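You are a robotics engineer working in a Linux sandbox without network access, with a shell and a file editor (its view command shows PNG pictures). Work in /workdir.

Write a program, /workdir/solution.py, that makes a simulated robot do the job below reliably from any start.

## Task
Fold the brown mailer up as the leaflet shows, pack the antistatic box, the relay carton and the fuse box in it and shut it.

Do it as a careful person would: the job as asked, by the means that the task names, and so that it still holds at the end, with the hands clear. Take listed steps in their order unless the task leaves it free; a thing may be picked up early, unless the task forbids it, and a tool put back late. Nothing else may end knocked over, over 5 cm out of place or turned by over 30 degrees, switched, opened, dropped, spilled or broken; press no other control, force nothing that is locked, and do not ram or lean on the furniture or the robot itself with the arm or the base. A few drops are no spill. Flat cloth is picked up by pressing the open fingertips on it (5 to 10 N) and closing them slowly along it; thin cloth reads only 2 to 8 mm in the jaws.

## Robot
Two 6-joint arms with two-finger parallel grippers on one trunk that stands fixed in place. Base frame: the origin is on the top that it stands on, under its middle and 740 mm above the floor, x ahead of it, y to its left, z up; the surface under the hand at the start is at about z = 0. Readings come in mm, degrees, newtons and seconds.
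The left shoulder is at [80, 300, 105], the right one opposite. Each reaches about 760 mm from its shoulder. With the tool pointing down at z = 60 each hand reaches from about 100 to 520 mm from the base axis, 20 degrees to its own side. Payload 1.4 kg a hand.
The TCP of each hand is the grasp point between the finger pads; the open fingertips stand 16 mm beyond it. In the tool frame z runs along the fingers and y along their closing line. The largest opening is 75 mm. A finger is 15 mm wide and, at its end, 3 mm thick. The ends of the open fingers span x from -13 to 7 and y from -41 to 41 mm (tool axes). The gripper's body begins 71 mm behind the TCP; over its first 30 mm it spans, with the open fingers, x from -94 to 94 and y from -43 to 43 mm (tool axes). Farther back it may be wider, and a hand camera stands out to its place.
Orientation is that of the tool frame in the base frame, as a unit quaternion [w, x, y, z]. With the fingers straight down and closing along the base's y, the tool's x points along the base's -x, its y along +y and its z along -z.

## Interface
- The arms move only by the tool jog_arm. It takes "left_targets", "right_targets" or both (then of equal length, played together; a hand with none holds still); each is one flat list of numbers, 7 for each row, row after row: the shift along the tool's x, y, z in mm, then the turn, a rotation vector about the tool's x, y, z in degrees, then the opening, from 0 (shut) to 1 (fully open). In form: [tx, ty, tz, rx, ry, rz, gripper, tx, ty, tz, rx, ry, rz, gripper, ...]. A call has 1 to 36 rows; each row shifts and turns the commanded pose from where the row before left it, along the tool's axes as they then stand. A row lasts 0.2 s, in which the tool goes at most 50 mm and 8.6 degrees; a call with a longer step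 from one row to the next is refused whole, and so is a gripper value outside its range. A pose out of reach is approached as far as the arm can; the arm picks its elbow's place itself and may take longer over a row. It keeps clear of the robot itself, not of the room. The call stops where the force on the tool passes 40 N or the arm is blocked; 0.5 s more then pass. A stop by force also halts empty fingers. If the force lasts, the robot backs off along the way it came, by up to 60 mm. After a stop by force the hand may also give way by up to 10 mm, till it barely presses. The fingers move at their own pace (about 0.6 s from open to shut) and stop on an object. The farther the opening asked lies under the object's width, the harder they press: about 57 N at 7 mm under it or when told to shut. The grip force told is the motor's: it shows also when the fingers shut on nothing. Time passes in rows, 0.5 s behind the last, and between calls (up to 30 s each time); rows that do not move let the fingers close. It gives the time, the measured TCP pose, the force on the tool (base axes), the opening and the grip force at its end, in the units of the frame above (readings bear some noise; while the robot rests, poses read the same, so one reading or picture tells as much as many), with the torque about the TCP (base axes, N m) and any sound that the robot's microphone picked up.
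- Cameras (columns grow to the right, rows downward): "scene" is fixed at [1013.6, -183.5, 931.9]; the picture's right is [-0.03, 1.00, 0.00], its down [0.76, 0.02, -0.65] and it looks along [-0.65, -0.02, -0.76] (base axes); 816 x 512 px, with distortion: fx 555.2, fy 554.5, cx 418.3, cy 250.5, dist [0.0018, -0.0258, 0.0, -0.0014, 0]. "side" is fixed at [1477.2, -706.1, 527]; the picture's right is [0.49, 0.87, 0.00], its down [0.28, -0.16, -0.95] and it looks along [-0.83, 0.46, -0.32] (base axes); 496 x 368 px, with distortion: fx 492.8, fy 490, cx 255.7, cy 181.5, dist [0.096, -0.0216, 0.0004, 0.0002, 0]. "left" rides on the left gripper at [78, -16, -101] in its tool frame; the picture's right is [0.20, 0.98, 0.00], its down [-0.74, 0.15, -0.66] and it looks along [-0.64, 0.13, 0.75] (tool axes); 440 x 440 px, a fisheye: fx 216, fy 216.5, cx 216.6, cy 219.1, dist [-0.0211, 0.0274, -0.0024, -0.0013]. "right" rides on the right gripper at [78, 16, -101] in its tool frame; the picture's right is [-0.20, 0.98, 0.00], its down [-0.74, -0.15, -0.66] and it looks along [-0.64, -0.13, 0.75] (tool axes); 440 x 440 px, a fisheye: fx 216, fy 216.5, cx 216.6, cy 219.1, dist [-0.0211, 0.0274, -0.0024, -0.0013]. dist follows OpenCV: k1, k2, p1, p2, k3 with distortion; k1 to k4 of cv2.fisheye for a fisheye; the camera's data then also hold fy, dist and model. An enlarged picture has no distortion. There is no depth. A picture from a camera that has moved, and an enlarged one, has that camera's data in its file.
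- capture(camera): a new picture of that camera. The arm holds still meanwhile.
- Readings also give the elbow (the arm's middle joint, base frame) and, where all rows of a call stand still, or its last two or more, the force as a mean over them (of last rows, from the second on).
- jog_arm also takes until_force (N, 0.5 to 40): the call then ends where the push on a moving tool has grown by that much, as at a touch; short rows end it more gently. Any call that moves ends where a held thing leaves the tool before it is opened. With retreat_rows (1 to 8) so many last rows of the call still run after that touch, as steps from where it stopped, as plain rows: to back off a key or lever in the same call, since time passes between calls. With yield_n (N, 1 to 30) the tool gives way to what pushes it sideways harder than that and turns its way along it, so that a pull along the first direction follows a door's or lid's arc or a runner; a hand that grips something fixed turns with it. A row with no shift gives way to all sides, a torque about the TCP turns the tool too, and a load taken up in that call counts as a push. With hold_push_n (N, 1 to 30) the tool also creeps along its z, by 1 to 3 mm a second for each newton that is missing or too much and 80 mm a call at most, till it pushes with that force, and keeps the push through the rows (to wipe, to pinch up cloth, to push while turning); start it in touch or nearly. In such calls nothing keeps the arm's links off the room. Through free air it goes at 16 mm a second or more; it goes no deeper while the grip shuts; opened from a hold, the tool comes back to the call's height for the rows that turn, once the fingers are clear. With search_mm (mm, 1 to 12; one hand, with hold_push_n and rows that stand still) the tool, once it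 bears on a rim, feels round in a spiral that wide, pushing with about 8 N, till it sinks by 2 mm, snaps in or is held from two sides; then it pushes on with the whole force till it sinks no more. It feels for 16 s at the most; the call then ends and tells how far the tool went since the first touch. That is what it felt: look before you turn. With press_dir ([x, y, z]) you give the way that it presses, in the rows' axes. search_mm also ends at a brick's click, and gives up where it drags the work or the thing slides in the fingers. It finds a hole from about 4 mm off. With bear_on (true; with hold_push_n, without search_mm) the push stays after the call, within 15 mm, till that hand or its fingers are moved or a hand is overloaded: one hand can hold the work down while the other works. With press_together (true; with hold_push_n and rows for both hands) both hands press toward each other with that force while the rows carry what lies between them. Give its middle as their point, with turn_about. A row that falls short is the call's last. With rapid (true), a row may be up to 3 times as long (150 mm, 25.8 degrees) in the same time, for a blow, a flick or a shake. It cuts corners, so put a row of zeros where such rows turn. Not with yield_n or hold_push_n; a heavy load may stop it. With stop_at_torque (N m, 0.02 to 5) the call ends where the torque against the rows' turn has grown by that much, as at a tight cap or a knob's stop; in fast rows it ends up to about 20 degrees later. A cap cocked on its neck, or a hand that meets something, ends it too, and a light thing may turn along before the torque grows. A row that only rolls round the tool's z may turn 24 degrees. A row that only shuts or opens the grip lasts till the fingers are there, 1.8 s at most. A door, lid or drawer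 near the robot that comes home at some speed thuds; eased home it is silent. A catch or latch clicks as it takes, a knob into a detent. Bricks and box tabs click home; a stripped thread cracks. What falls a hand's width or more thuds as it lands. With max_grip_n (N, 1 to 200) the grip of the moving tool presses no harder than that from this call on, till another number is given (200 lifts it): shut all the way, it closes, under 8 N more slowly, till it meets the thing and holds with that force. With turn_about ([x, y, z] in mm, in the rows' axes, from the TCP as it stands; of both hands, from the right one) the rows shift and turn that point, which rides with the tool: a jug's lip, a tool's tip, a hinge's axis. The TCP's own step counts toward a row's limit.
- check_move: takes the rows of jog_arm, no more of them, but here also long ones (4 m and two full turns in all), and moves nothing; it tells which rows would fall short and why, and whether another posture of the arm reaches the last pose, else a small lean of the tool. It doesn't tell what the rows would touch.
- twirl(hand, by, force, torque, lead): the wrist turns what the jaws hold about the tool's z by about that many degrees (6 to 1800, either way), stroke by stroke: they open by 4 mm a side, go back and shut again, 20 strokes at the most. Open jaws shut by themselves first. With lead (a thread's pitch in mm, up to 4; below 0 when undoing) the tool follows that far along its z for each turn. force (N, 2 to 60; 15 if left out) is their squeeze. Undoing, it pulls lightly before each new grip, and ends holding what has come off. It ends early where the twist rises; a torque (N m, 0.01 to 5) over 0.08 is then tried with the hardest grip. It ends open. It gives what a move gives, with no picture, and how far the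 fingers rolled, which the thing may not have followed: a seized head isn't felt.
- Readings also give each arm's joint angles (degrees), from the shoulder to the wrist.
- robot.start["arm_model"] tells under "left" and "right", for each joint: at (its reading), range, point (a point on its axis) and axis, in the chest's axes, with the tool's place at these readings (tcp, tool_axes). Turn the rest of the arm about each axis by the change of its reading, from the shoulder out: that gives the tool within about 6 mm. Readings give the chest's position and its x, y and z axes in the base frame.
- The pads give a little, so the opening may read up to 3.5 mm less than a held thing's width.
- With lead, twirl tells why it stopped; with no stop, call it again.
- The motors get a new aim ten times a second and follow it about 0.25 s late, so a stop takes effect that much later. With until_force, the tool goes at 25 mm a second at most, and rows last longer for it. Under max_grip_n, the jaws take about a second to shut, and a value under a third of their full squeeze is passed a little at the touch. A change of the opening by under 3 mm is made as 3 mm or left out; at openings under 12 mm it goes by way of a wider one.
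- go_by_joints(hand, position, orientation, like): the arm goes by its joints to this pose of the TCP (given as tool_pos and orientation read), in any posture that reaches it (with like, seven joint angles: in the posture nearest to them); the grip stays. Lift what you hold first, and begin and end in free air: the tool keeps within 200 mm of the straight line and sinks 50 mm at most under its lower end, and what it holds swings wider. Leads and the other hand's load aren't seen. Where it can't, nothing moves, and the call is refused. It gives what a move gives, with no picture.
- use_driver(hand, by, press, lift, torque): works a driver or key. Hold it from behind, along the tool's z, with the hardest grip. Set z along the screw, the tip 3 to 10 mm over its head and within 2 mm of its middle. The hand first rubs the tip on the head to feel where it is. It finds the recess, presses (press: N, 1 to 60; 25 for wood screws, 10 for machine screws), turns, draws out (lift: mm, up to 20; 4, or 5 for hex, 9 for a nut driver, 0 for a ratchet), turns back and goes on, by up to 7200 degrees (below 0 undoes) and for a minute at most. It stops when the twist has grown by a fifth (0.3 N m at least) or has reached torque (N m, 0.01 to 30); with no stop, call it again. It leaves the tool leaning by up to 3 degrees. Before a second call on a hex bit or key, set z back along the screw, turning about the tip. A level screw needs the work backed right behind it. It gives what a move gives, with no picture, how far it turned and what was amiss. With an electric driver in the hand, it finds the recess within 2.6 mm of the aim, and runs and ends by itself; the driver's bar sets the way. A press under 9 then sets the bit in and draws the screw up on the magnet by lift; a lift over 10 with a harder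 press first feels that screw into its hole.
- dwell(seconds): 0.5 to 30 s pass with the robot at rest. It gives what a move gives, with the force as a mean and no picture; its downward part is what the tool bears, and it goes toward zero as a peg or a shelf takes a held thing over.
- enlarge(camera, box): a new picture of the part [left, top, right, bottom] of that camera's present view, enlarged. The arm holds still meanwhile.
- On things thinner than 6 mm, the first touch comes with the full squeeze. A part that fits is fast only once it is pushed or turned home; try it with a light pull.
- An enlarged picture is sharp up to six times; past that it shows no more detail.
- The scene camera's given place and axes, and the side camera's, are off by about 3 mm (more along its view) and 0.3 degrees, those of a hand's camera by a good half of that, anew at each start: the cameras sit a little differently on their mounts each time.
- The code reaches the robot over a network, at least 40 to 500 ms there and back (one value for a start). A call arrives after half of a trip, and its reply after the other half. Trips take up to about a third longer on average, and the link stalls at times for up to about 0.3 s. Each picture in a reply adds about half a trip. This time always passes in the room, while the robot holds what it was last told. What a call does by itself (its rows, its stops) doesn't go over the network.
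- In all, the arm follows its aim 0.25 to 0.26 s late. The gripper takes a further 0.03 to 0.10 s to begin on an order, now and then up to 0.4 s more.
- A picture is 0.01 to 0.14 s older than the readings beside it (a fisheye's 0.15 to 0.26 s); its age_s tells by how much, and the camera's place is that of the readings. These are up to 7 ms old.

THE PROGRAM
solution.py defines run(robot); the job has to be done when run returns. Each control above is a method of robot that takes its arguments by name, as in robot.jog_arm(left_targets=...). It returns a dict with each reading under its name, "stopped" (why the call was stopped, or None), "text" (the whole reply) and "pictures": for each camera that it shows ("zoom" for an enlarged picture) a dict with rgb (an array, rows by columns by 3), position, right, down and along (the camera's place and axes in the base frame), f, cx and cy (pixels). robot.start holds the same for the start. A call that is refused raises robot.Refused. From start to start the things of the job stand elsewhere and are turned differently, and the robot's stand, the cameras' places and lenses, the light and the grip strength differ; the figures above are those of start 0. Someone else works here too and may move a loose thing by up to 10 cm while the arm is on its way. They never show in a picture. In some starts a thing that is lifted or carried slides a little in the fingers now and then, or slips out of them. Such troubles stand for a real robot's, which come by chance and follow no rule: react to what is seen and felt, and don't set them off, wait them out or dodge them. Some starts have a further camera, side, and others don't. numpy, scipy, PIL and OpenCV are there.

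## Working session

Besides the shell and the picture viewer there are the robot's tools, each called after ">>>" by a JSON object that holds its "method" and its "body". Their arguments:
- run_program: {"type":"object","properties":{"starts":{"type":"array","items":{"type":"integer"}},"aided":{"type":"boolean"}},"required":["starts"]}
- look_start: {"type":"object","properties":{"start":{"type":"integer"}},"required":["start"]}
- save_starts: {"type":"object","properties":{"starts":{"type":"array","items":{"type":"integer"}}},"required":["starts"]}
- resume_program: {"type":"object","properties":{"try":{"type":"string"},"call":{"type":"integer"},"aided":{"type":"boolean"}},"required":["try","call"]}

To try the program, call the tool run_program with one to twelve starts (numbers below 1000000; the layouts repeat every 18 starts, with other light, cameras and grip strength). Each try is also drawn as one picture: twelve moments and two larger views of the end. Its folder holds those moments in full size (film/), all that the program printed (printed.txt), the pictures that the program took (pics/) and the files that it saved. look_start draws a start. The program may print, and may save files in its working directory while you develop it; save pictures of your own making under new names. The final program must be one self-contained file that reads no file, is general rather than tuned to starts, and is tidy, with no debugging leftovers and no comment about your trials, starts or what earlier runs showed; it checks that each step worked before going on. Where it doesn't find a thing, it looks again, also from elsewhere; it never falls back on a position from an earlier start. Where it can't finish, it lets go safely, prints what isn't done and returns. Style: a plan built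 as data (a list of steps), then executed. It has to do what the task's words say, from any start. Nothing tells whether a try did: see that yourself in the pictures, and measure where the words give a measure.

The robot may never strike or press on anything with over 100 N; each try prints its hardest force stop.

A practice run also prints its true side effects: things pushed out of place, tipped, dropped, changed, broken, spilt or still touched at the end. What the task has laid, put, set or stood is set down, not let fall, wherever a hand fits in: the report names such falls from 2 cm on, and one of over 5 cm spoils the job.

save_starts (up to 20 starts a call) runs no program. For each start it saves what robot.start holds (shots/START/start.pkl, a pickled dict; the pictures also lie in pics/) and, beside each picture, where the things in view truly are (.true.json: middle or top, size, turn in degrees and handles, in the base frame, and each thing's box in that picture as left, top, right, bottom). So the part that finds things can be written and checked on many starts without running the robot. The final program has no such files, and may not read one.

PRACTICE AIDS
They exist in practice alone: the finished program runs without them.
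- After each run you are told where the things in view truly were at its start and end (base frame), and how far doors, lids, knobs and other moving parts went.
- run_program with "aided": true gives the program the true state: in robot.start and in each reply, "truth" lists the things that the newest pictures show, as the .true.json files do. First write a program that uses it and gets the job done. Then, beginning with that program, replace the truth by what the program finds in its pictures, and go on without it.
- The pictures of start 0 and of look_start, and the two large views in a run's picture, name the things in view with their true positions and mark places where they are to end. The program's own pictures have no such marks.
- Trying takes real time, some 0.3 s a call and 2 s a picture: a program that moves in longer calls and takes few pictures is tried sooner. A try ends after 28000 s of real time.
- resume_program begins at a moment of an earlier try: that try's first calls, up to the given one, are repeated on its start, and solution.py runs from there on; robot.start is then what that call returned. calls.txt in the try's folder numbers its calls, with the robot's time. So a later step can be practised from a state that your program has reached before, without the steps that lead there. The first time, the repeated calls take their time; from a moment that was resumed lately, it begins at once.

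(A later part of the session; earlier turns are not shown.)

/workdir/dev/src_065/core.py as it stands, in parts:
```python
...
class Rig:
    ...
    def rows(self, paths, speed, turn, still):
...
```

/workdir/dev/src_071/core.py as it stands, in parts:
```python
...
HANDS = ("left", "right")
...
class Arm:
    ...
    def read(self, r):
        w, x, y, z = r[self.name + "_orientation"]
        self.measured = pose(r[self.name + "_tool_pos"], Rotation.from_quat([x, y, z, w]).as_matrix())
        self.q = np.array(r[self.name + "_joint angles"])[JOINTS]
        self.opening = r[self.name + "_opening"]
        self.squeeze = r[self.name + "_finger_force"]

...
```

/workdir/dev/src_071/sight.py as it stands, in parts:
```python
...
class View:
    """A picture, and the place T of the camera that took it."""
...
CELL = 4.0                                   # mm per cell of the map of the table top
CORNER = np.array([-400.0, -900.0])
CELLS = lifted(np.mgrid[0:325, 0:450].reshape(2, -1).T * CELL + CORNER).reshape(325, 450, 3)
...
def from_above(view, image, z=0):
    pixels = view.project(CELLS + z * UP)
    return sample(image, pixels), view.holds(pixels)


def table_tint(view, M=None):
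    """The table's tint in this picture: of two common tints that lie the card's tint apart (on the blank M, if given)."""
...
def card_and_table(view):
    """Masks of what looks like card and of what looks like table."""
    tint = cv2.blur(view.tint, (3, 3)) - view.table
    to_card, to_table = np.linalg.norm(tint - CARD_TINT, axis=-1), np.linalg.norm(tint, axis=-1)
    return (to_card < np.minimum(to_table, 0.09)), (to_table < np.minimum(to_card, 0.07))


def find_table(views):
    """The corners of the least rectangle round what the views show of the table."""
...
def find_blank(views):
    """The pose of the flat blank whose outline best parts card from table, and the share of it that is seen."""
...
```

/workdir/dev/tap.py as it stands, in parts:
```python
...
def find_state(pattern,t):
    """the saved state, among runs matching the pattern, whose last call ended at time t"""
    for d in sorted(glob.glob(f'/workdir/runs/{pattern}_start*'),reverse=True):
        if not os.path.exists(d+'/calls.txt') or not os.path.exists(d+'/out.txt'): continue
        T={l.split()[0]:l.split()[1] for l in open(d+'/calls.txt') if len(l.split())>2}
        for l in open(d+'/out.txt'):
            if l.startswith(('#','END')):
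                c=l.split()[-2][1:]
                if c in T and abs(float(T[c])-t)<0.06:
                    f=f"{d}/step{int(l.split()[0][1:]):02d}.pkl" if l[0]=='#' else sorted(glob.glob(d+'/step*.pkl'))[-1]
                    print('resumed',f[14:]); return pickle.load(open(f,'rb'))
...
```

View /workdir/out/m1.png

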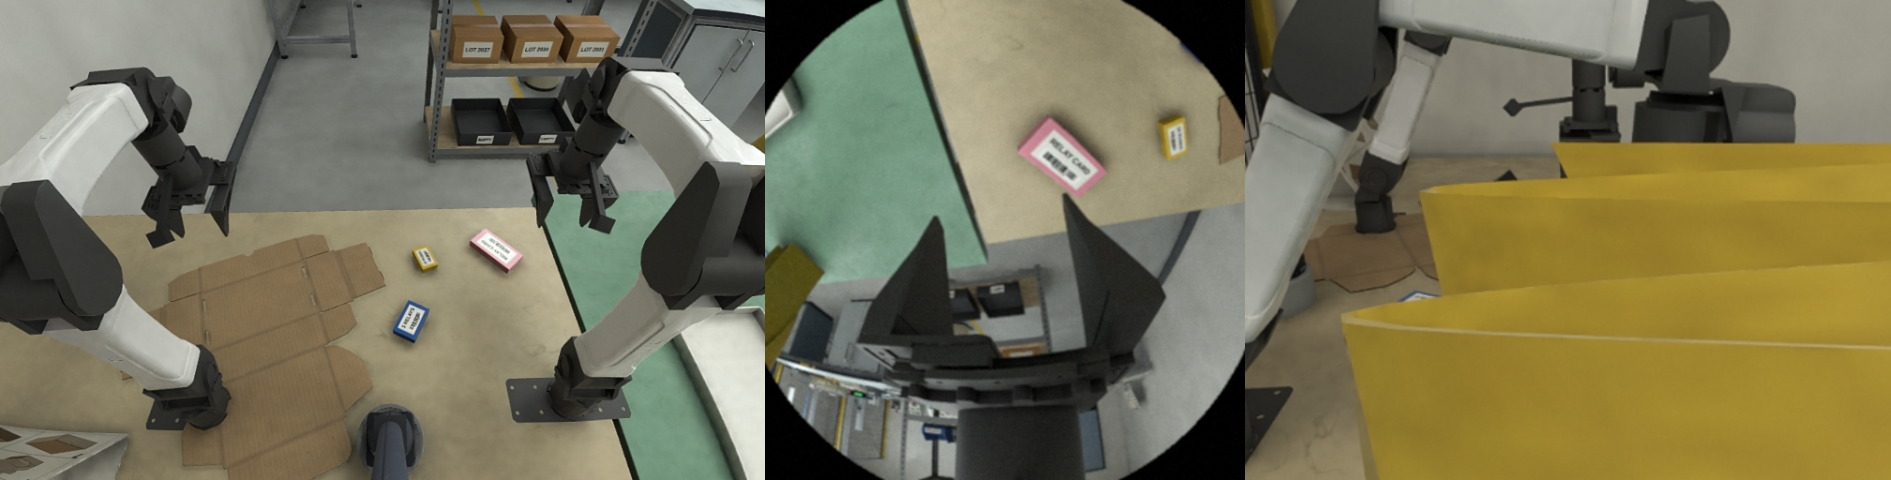

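```bash
cd /workdir && cat runs/071_start84/pics/019_right.json | head -c 900; echo; cat runs/071_start84/pics/020_scene.json | head -c 700; echo; sed -n 1,40p dev/gt.py; ls -d runs/*_start* | wc -l; du -sh runs; df -h /workdir | tail -1
```

```text
{"position": [227.0, -294.3, 259.4], "right": [0.2295, 0.9722, 0.0465], "down": [0.6433, -0.1873, 0.7424], "along": [0.7305, -0.1404, -0.6684], "f": 216.0, "cx": 216.6, "cy": 219.1, "fy": 216.5, "dist": [-0.0211, 0.0274, -0.0024, -0.0013], "model": "fisheye", "age_s": 0.207}
{"position": [-84.5, -1.7, 639.0], "right": [-0.0223, -0.9998, 0.0], "down": [-0.7839, 0.0175, -0.6207], "along": [0.6205, -0.0138, -0.7841], "f": 375.6, "cx": 418.3, "cy": 250.5, "fy": 375.2, "dist": [0.0018, -0.0258, 0.0, -0.0014, 0], "model": "radial", "age_s": 0.019}
import json,glob,pickle,numpy as np
ITEM={'antistatic box':'pink','relay carton':'blue','fuse box':'yellow'}
def truth(s):
    o={}
    for f in glob.glob(f'/workdir/shots/{s}/pics/*.true.json'):
        t=json.load(open(f)); t=t['things'] if isinstance(t,dict) else t
        for x in t:
            if x['name']=='brown mailer' or x['name'] in ITEM: o[x['name']]=(*x['centre'],x['yaw'])
    return o
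def start(s): return pickle.load(open(f'/workdir/shots/{s}/start.pkl','rb'))
165
12G	runs
/dev/vda        252G   14G   69G  17% /
```

```bash
cd /workdir && cat > dev/t80.py <<'E'
"""table finding, from the pictures of a run's survey"""
import sys,glob,json,pickle; sys.path[:0]=['/workdir/src']
from plan import *
def load(f,cam):
    L=json.load(open(f[:-4]+'.json')); L['rgb']=cv2.imread(f)[...,::-1].copy(); return View(L,cam)
def survey_views(d):
    fs=sorted(glob.glob(d+'/pics/0[0-3]?_*.png')); V=[]
    names=[f.split('/')[-1] for f in fs]
    z=[i for i,n in enumerate(names) if 'zoom' in n]
    z=[i for i in z if i<=z[0]+1]
    use=[f for f in fs[:z[0]] if 'scene' in f and not f.split('/')[-1].startswith('000')][-3:]+fs[z[-1]+1:z[-1]+4]
    hand=[f for f in fs[:z[0]] if ('left' in f or 'right' in f) and not f.split('/')[-1].startswith('000')]
    V=[load(f,f.split('_')[-1][:-4]) for f in use]; H=[load(f,f.split('_')[-1][:-4]) for f in hand]
    for v in V+H: v.table=table_tint(v)
    M,share=find_blank(V[2:3])
    for c in ('scene','left','right'):
        t=np.median([table_tint(v,M) for v in V[:3]+H if v.camera==c],axis=0)
        for v in V+H:
            if v.camera==c: v.table=t
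    return V,M
if __name__=='__main__':
    D={}
    for d in sorted(glob.glob('/workdir/runs/07[01]_start*')+glob.glob('/workdir/runs/06[5-9]_start*')):
        try: V,M=survey_views(d)
        except Exception as e: continue
        masks=[]
        for v in V:
            c,t=card_and_table(v); a,seen=from_above(v,np.dstack([c,t]).astype(np.float32))
            masks.append((v.camera,v.T,a[...,0]>0.5,a[...,1]>0.5,seen))
        rgb=from_above(V[-1],V[-1].lens['rgb'])[0]
        D[d.split('/')[-1]]=dict(masks=masks,M=M,table=find_table(V),rgb=rgb)
    pickle.dump(D,open('/tmp/tables.pkl','wb'))
    for k,e in D.items(): T=e['table']; print(k,np.round(T.min(0)),np.round(T.max(0)))
E
export OMP_NUM_THREADS=1 OPENBLAS_NUM_THREADS=1; time python3 dev/t80.py | awk '{printf "%s | ", $0; if(NR%2==0)print ""}'
```

```text
065_start18 [-545. -850.] [837. 545.] | 065_start19 [-224. -364.] [508. 884.] | 
065_start20 [-287. -421.] [454. 833.] | 065_start21 [-228. -364.] [508. 892.] | 
065_start22 [-658. -781.] [757. 636.] | 065_start23 [-578. -858.] [837. 561.] | 
065_start24 [-230. -371.] [505. 879.] | 065_start25 [-228. -409.] [504. 868.] | 
065_start26 [-652. -784.] [764. 632.] | 065_start27 [-572. -852.] [835. 560.] | 
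065_start28 [-260. -368.] [548. 888.] | 065_start29 [-651. -771.] [756. 640.] | 
066_start30 [-232. -364.] [508. 884.] | 066_start31 [-586. -854.] [832. 574.] | 
066_start32 [-284. -368.] [444. 888.] | 066_start33 [-312. -368.] [460. 896.] | 
066_start34 [-240. -252.] [488. 888.] | 066_start35 [-236. -372.] [500. 888.] | 
066_start36 [-582. -856.] [826. 552.] | 066_start37 [-237. -369.] [503. 887.] | 
066_start38 [-277. -426.] [462. 830.] | 066_start39 [-236. -376.] [496. 876.] | 
066_start40 [-646. -782.] [767. 634.] | 066_start41 [-566. -857.] [833. 550.] | 
067_start42 [-232. -364.] [516. 892.] | 067_start43 [-238. -393.] [536. 877.] | 
067_start44 [-646. -774.] [754. 626.] | 067_start45 [-586. -850.] [828. 564.] | 
067_start46 [-172. -364.] [552. 884.] | 067_start47 [-641. -782.] [753. 621.] | 
067_start48 [-235. -374.] [515. 888.] | 067_start49 [-603. -852.] [826. 584.] | 
067_start50 [-292. -352.] [448. 896.] | 067_start51 [-272. -360.] [468. 880.] | 
067_start52 [-224. -372.] [504. 876.] | 067_start53 [-240. -372.] [492. 888.] | 
069_start54 [-583. -854.] [825. 556.] | 069_start55 [-232. -368.] [496. 892.] | 
069_start56 [-285. -430.] [458. 839.] | 069_start57 [-240. -364.] [500. 896.] | 
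069_start58 [-648. -772.] [752. 628.] | 069_start59 [-586. -858.] [831. 562.] | 
069_start60 [-235. -371.] [516. 885.] | 069_start61 [-102. -384.] [524. 892.] | 
069_start62 [-640. -780.] [764. 624.] | 069_start63 [-585. -855.] [820. 556.] | 
069_start66 [-232. -380.] [504. 864.] | 069_start67 [-552. -833.] [835. 558.] | 
070_start57 [-240. -364.] [500. 896.] | 070_start59 [-586. -858.] [831. 562.] | 
070_start61 [-102. -384.] [524. 891.] | 070_start62 [-640. -780.] [764. 622.] | 
070_start64 [-190. -376.] [551. 872.] | 070_start65 [-652. -783.] [758. 634.] | 
070_start68 [-284. -368.] [444. 884.] | 070_start69 [-292. -364.] [476. 896.] | 
070_start70 [-220. -368.] [500. 864.] | 070_start71 [-239. -369.] [497. 894.] | 
070_start72 [-585. -862.] [831. 556.] | 070_start73 [-216. -360.] [512. 892.] | 
071_start74 [-285. -411.] [453. 834.] | 071_start75 [-224. -368.] [504. 872.] | 
071_start76 [-648. -771.] [760. 646.] | 071_start77 [-571. -849.] [829. 556.] | 
071_start78 [-232. -368.] [516. 880.] | 071_start79 [-232. -380.] [516. 876.] | 
071_start80 [-636. -770.] [760. 626.] | 071_start81 [-576. -852.] [830. 554.] | 
071_start82 [-176. -365.] [554. 886.] | 071_start83 [-647. -785.] [755. 619.] | 
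071_start84 [-360. -959.] [590. 907.] | 071_start85 [-608. -859.] [820. 572.] | 
real	4m16.920s
user	3m58.710s
sys	0m15.258s
```

```bash
cd /workdir && cat > dev/t81.py <<'E'
import sys,pickle; sys.path[:0]=['/workdir/src']
from plan import *
D=pickle.load(open('/tmp/tables.pkl','rb'))
ims=[]
for k in sys.argv[1:]:
    e=D[k]; mask=0
    for cam,T,c,t,seen in e['masks']:
        table=cv2.morphologyEx((t&seen).astype(np.uint8),cv2.MORPH_OPEN,np.ones((7,7)))
        if cam in HANDS: table=cv2.erode(table,np.ones((5,5)))*(np.linalg.norm((CELLS-T[:3,3])[...,:2],axis=-1)<300)
        mask=mask|table
    im=e['rgb'][...,::-1].copy(); im[mask>0]=(0.5*im[mask>0]+(0,0,120)).astype(np.uint8)
    cv2.polylines(im,[np.round((e['table']-CORNER)[:,::-1]/CELL).astype(np.int32)],True,(0,255,0),1)
    im=im[::-1,::-1].copy(); cv2.putText(im,k,(5,15),0,0.5,(255,255,255)); ims.append(im)
while len(ims)%4: ims.append(0*ims[0])
cv2.imwrite('/workdir/out/m1.png',np.vstack([np.hstack(ims[i:i+4]) for i in range(0,len(ims),4)]))
E
python3 dev/t81.py 071_start84 067_start48 066_start34 070_start61 071_start76 071_start77 071_start82 071_start74 071_start75 071_start79 071_start85 071_start83
```

```text
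(no output)
```

View /workdir/out/m1.png

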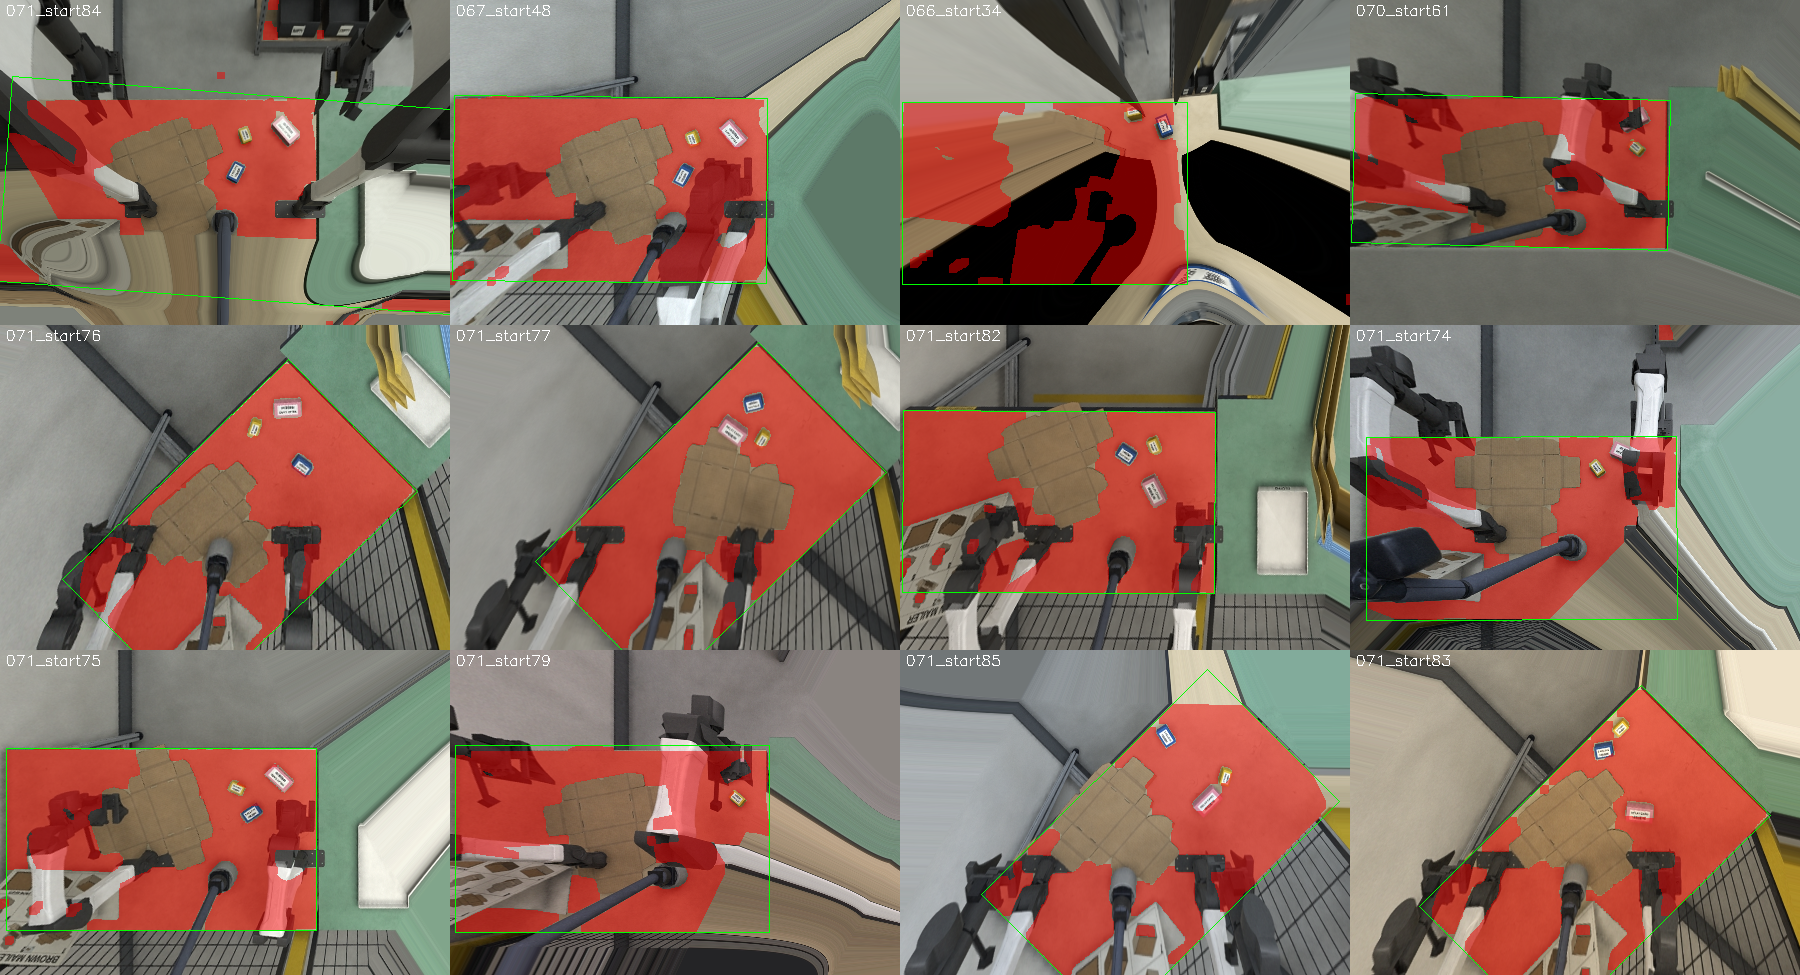

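View /workdir/runs/071_start82/film.png

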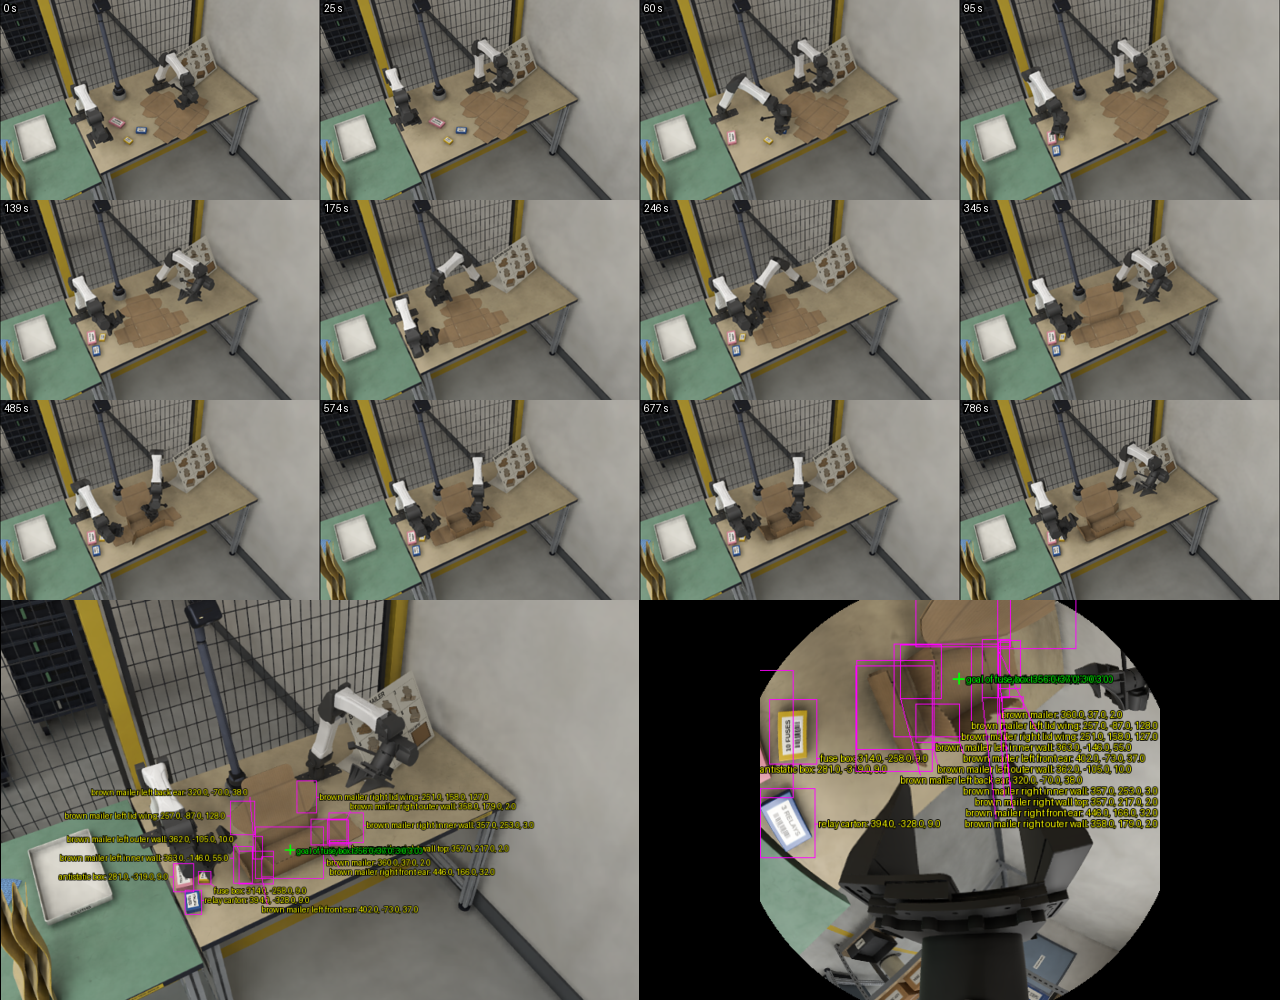

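View /workdir/runs/071_start79/film.png

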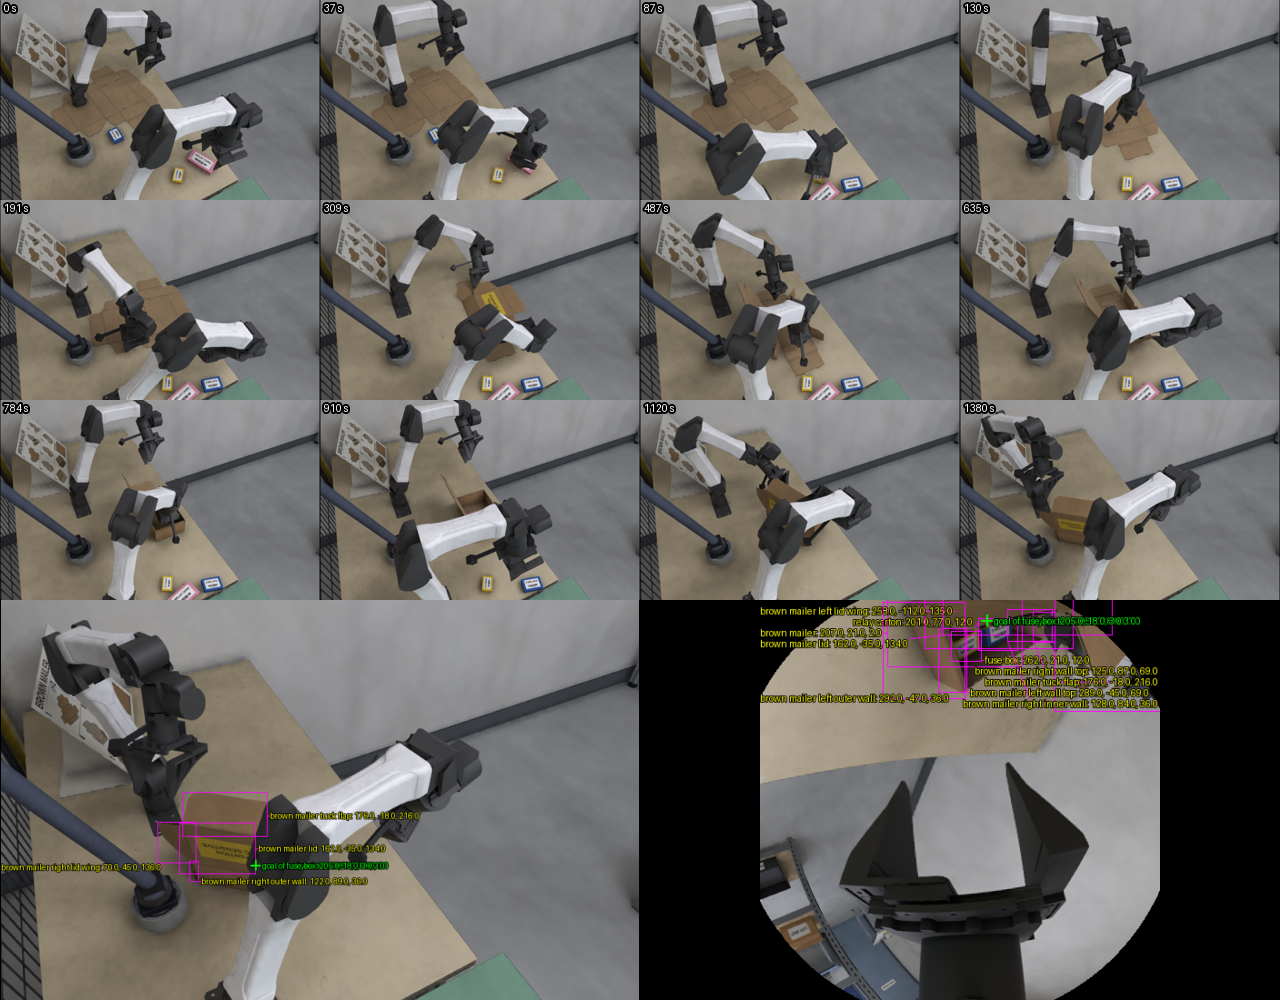

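View /workdir/runs/071_start83/film.png

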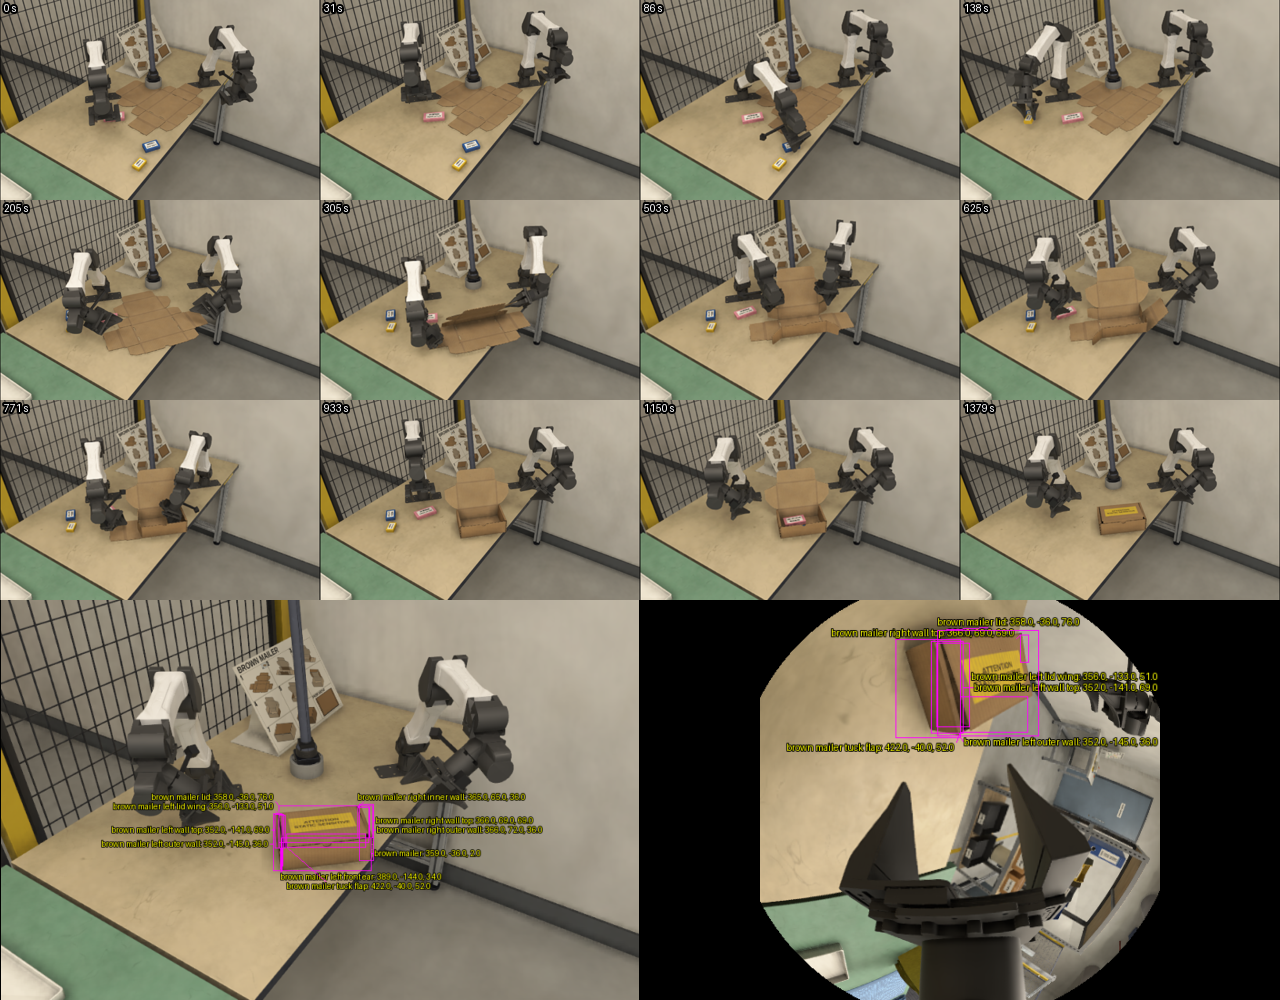

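```bash
cd /workdir && cat > dev/looks.py <<'E'
"""montage of a run's looks: python3 dev/looks.py RUN_startN from_time to_time [cams]"""
import sys,glob,cv2,numpy as np
d='/workdir/runs/'+sys.argv[1]; t0,t1=map(float,sys.argv[2:4]); H=int(sys.argv[5]) if len(sys.argv)>5 else 260
calls=[l.split() for l in open(d+'/calls.txt') if l[0].isdigit()]
T={int(c[0]):float(c[1]) for c in calls}
fs=sorted(glob.glob(d+'/pics/*.png')); rows=[]; cur=[]; last=-9
for f in fs:
    n=int(f.split('/')[-1].split('_')[0])
    if n in T and t0<=T[n]<=t1:
        if n!=last+1 and cur: rows.append(cur); cur=[]
        cur.append((n,f)); last=n
rows.append(cur); pick=[int(c) for c in sys.argv[4]]
ims=[]
for r in rows:
    if len(r)<3: continue
    row=[]
    for k in pick:
        if k>=len(r): continue
        n,f=r[k]; i=cv2.imread(f)
        if 'zoom' not in f: i=i[0:280,60:380]
        i=cv2.resize(i,(int(i.shape[1]*H/i.shape[0]),H)); cv2.putText(i,f'c{n} {T[n]:.0f}s',(3,14),0,0.5,(0,255,255)); row.append(i)
    ims.append(np.hstack(row))
W=max(i.shape[1] for i in ims); ims=[cv2.copyMakeBorder(i,0,2,0,W-i.shape[1]+2,0) for i in ims]
c=max(1,1900//(W+2))
while len(ims)%c: ims.append(0*ims[0])
cv2.imwrite('/workdir/out/m1.png',np.vstack([np.hstack(ims[i:i+c]) for i in range(0,len(ims),c)]))
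E
python3 dev/looks.py 071_start82 400 800 12 240
```

```text
(no output)
```

View /workdir/out/m1.png

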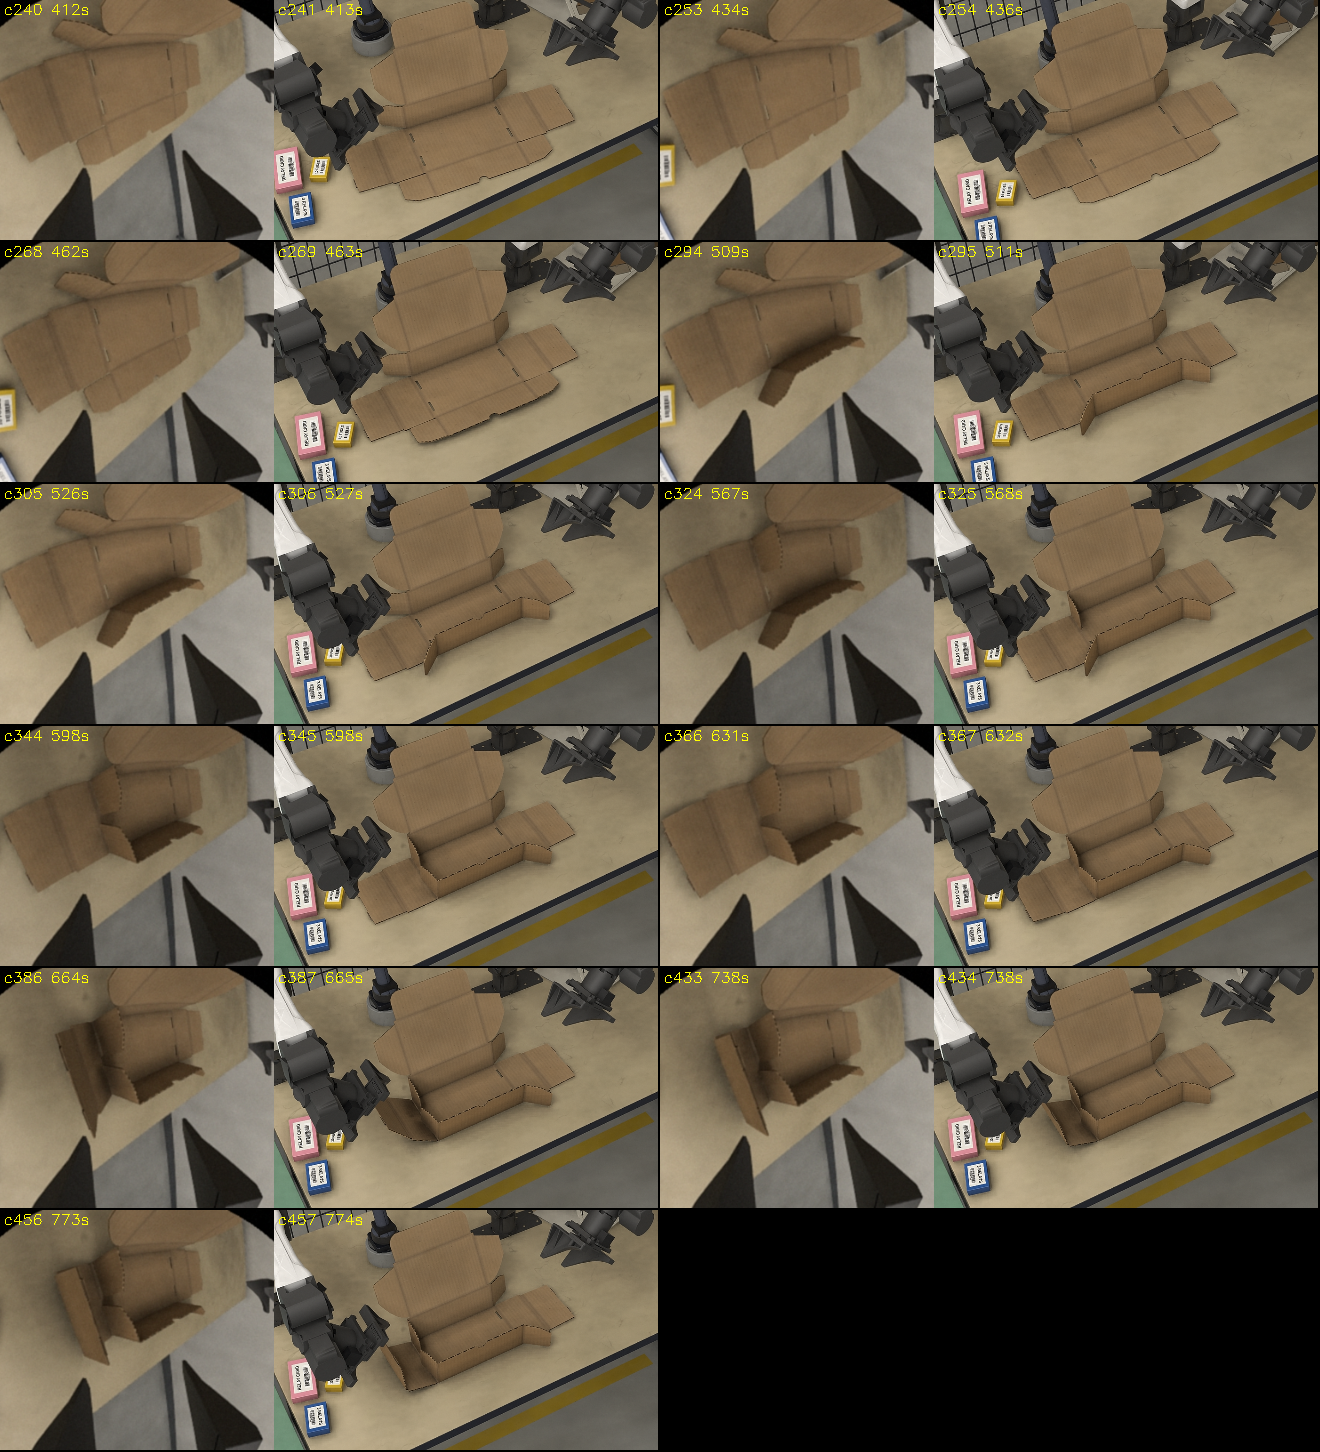

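```bash
cd /workdir && sed -n '366,475p' runs/071_start82/calls.txt | awk '{printf "%s %s %s%s| ", $1,$2,substr($4,1,4), ($5!=""? " "$5" "$6" "$7" "$8:"")}'; echo; cat runs/071_start82/printed.txt | cut -c1-200; head -3 runs/071_start82/calls.txt
```

```text
366 631.4 jog_| 367 632.5 jog_| 368 633.5 jog_| 369 635.5 jog_| 370 637.3 jog_| 371 638.8 jog_| 372 640.4 jog_| 373 643.5 jog_| 374 646.1 jog_| 375 647.5 jog_| 376 649.3 jog_| 377 650.5 jog_| 378 652.0 jog_| 379 653.0 jog_| 380 654.0 jog_| 381 657.0 jog_| 382 659.0 jog_| 383 660.3 jog_| 384 661.3 jog_| 385 662.5 jog_| 386 664.2 jog_| 387 665.4 jog_| 388 669.0 jog_| 389 669.1 capt| 390 669.3 capt| 391 669.4 enla| 392 669.6 enla| 393 677.3 jog_| 394 678.3 jog_| 395 680.6 jog_| 396 682.6 jog_| 397 683.6 jog_| 398 684.6 jog_| 399 685.6 jog_| 400 688.1 jog_| 401 689.1 jog_| 402 690.1 jog_| 403 691.1 jog_| 404 692.5 jog_| 405 693.8 jog_| 406 695.0 jog_| 407 697.3 jog_| 408 698.7 jog_| 409 700.3 jog_| 410 704.0 jog_| 411 704.1 capt| 412 704.2 capt| 413 704.4 enla| 414 704.8 enla| 415 711.3 jog_| 416 712.3 jog_| 417 714.5 jog_| 418 716.5 jog_| 419 717.6 jog_| 420 718.6 jog_| 421 719.6 jog_| 422 722.1 jog_| 423 723.1 jog_| 424 724.1 jog_| 425 725.1 jog_| 426 726.5 jog_| 427 727.8 jog_| 428 729.0 jog_| 429 731.3 jog_| 430 732.7 jog_| 431 734.4 jog_| 432 738.0 jog_| 433 738.1 capt| 434 738.2 capt| 435 738.4 enla| 436 738.6 enla| 437 745.0 jog_| 438 746.0 jog_| 439 747.0 jog_| 440 748.0 jog_| 441 750.3 jog_| 442 752.3 jog_| 443 753.3 jog_| 444 754.3 jog_| 445 755.4 jog_| 446 757.8 jog_| 447 758.9 jog_| 448 759.9 jog_| 449 760.9 jog_| 450 762.1 jog_| 451 763.3 jog_| 452 764.5 jog_| 453 766.8 jog_| 454 768.2 jog_| 455 769.8 jog_| 456 773.4 jog_| 457 773.5 capt| 458 773.7 capt| 459 773.9 enla| 460 774.0 enla| 461 777.2 jog_| 462 778.7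 jog_| 463 779.8 jog_| 464 780.6 jog_| 465 781.4 jog_| 466 782.2 jog_| 467 783.7 jog_| 468 784.7 jog_| 469 785.5 jog_| 470 786.3 jog_| 
Stopped at: stand a side panel up. Not done: roll a side wall over and lock it; fold a back ear in; fold a front ear in; pry up a side panel; stand a side panel up; roll a side wall over and lock it; 
1 0.1 s capture
2 4.5 s jog_arm
3 4.6 s capture
```

```bash
cd /workdir && ls runs/071_start82/pics | grep png | tail -32 | tr '\n' ' '; echo; grep -n "capt\|enla" runs/071_start82/calls.txt | tail -32 | awk -F'[: ]' '{printf "%s ",$2}'; echo; grep -v "^[0-9]* [0-9.]* s [a-z_]*$" runs/071_start82/calls.txt | head
```

```text
323_left.png 324_right.png 325_zoom.png 326_zoom.png 343_left.png 344_right.png 345_zoom.png 346_zoom.png 365_left.png 366_right.png 367_zoom.png 368_zoom.png 385_left.png 386_right.png 387_zoom.png 388_zoom.png 432_left.png 433_right.png 434_zoom.png 435_zoom.png 455_left.png 456_right.png 457_zoom.png 458_zoom.png 478_left.png 479_right.png 480_zoom.png 481_zoom.png 503_left.png 504_right.png 505_zoom.png 506_zoom.png 
285 286 287 288 304 305 306 307 325 326 327 328 344 345 346 347 389 390 391 392 411 412 413 414 433 434 435 436 457 458 459 460 
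```

```bash
cd /workdir && python3 - <<'E'
for s,a,b in (('82',347,389),):
    L=[l.split() for l in open(f'/workdir/runs/071_start{s}/calls.txt')]
    print(' '.join(f'{L[i][0]}:{float(L[i][1])-float(L[i-1][1]):.1f}' for i in range(a,b)))
E
awk '/^#13 /,/^#14 /' runs/070_start64/out.txt | cut -c1-170; awk '/^#13 /,/^#14 /' runs/070_start71/out.txt | cut -c1-170; ls runs/071_start82/film
```

```text
348:6.1 349:1.0 350:1.0 351:1.0 352:1.5 353:1.0 354:1.0 355:2.2 356:2.7 357:2.6 358:3.1 359:1.4 360:1.0 361:1.0 362:1.1 363:1.1 364:2.0 365:1.2 366:1.0 367:1.1 368:1.0 369:2.0 370:1.8 371:1.5 372:1.6 373:3.1 374:2.6 375:1.4 376:1.8 377:1.2 378:1.5 379:1.0 380:1.0 381:3.0 382:2.0 383:1.3 384:1.0 385:1.2 386:1.7 387:1.2 388:3.6 389:0.1
#13 roll a side wall over and lock it c320 t=663
   . wall pinch c326 l(65,-73,42) e(-0,2,-1) o2.4 g58 N2/1 F=78 (-0.2,2.9,0.4)
   . wall held c327 l(66,-65,40) e(1,2,-3) o2.4 g58 N15/1 F=90 (-0.2,1.9,0.4)
   . again c329 r(108,-5,74) e(6,1,3) o32.0 g0 F115.0,-5.1,59.7/100.1,-5.4,88.0 N14/6 F=90 O-=90 FE-=92 t-=14 I-=28 (-0.2,1.9,0.4)
   . over 81 c330 r(105,-5,71) e(0,1,2) o32.0 g0 F116.4,-5.4,58.9/94.5,-5.0,82.2 N15/7 F=90 O-=90 FE-=92 t-=35 I-=31 (-0.2,1.9,0.4)
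   . over 76 c331 r(104,-5,66) e(2,1,1) o32.0 g1 F116.8,-5.4,55.6/92.0,-5.0,75.8 N15/6 F=90 O-=90 FE-=92 t-=53 I-=32 (-0.2,1.9,0.4)
   . over 69 c332 r(104,-6,58) e(-0,0,-1) o32.0 g2 F117.3,-6.2,49.6/90.7,-5.8,67.4 N15/5 F=90 O-=90 FE-=90 t-=76 I-=33 (-0.2,1.9,0.4)
   . over 58 c333 r(105,-6,47) e(-0,-0,-3) o32.0 g1 F118.9,-6.6,40.1/90.3,-6.2,54.4 N14/4 F=90 O-=88 FE-=90 t-=89 I-=46 (-0.2,1.9,0.4)
   . over 45 c334 r(99,-6,36) e(-1,-0,-5) o32.0 g1 F114.7,-6.6,32.0/83.6,-6.4,39.7 N15/4 B=86 F=90 O-=89 FE-=90 t-=98 I-=48 (-0.2,1.9,0.4)
   . in c335 r(97,-6,21) e(-12,-0,2) o32.0 g1 F113.0,-6.3,22.3/81.1,-6.3,20.4 N15/4 B=86 F=90 O-=90 FE-=90 t-=98 I-=59 (-0.2,1.9,0.4)
   . shut c337 r(107,-6,23) e(1,-0,-3) o8.4 g45 N16/2 B=86 F=89 O-=90 FE-=90 t-=65 I-=115 (1.8,1.9,0.4)
  NOTE c339 heard: click, click
   . down c339 r(107,-7,13) e(1,-1,1) o9.2 g16 N15/17 B=87 F=90 O-=90 FE-=90 t-=81 I-=100 (1.8,1.9,0.4)
 look19 0.83 t=732 M=(363,39,91) moved(0.4,0.1,0.3) err(-0.4,-1.8,-0.0) F=91[90] B=88[88] O-=90[90] I-=95[99]
#14 fold a back ear in c356 t=732
#13 roll a side wall over and lock it c346 t=541
   . wall pinch c354 l(65,-76,45) e(-0,-1,2) o2.6 g52 N2/2 F=78 I-=14 (-1.6,-1.5,0.4)
   . wall held c355 l(67,-67,43) e(2,0,-1) o2.6 g52 N14/2 F=90 I-=14 (-1.6,-1.5,0.4)
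   . again c357 r(106,-6,73) e(5,-0,2) o32.2 g0 F114.0,-6.4,59.0/98.9,-6.6,87.4 N15/5 F=90 FE-=90 O-=90 t-=12 I-=25 (-1.6,-1.5,0.4)
   . over 81 c358 r(105,-6,71) e(0,-0,3) o32.6 g1 F115.7,-6.3,59.2/93.4,-5.9,83.0 N14/5 F=90 FE-=90 O-=90 t-=29 I-=31 (-1.6,-1.5,0.4)
   . over 76 c359 r(103,-6,66) e(1,-0,2) o32.6 g1 F115.8,-6.6,56.0/90.7,-6.1,76.8 N14/7 F=90 FE-=90 O-=90 t-=46 I-=31 (-1.6,-1.5,0.4)
   . over 69 c360 r(104,-6,58) e(1,-0,-1) o32.6 g2 F117.6,-6.6,49.1/90.7,-6.3,67.4 N14/6 F=90 FE-=90 O-=90 t-=75 I-=31 (-1.6,-1.5,0.4)
   . over 58 c361 r(103,-7,50) e(-2,-1,-0) o32.6 g2 F117.4,-6.6,42.6/88.4,-6.4,57.5 N15/7 F=90 FE-=90 O-=89 t-=83 I-=48 (-1.6,-1.5,0.4)
   . over 45 c362 r(98,-8,39) e(-1,-2,-2) o31.8 g1 F113.1,-7.6,34.9/82.2,-7.5,42.7 N15/3 F=90 FE-=90 O-=88 t-=90 I-=54 (-1.6,-1.5,0.4)
   . in c363 r(96,-9,21) e(-12,-3,1) o31.8 g2 F111.8,-8.7,22.0/80.0,-8.9,20.2 N15/8 F=90 B=86 FE-=90 O-=90 t-=98 I-=59 (-1.6,-1.5,0.4)
   . shut c365 r(106,-9,23) e(1,-3,-3) o8.5 g49 N15/4 F=90 B=86 FE-=90 O-=90 t-=64 I-=116 (0.4,-1.5,0.4)
   . down c367 r(107,-10,16) e(1,-4,4) o9.2 g14 N15/16 F=90 B=86 FE-=90 O-=90 t-=79 I-=101 (0.4,-1.5,0.4)
  NOTE c374 heard: click, click
   . top c374 r(107,-6,71) e(1,-0,-0) o0.0 g39 N14/20 F=90 B=88 FE-=90 O-=90 t-=87 I-=94 (0.4,-1.5,0.4)
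 look19 0.84 t=602 M=(361,35,90) moved(-0.4,-1.5,0.2) err(-0.8,-0.0,-0.2) F=90[90] B=89[88] O-=89[90] I-=95[94]
#14 fold a back ear in c384 t=602
00_0s.png
01_25s.png
02_60s.png
03_95s.png
04_139s.png
05_175s.png
06_246s.png
07_345s.png
08_485s.png
09_574s.png
10_677s.png
11_786s.png
```

```bash
cd /workdir && python3 - <<'E'
s=open('dev/looks.py').read()
s=s.replace("T={int(c[0]):float(c[1]) for c in calls}","""fs=sorted(glob.glob(d+'/pics/*.png')); fs=[f for f in fs if not f.split('/')[-1].startswith('000')]
shots=[c for c in calls if c[3] in('capture','enlarge')]
T={int(f.split('/')[-1].split('_')[0]):float(c[1]) for f,c in zip(fs[::-1],shots[::-1])}; C={int(f.split('/')[-1].split('_')[0]):c[0] for f,c in zip(fs[::-1],shots[::-1])}""").replace("f'c{n} {T[n]:.0f}s'","f'c{C[n]} {T[n]:.0f}s'")
open('dev/looks.py','w').write(s)
E
python3 dev/looks.py 071_start79 1030 1400 012 200
```

```text
(no output)
```

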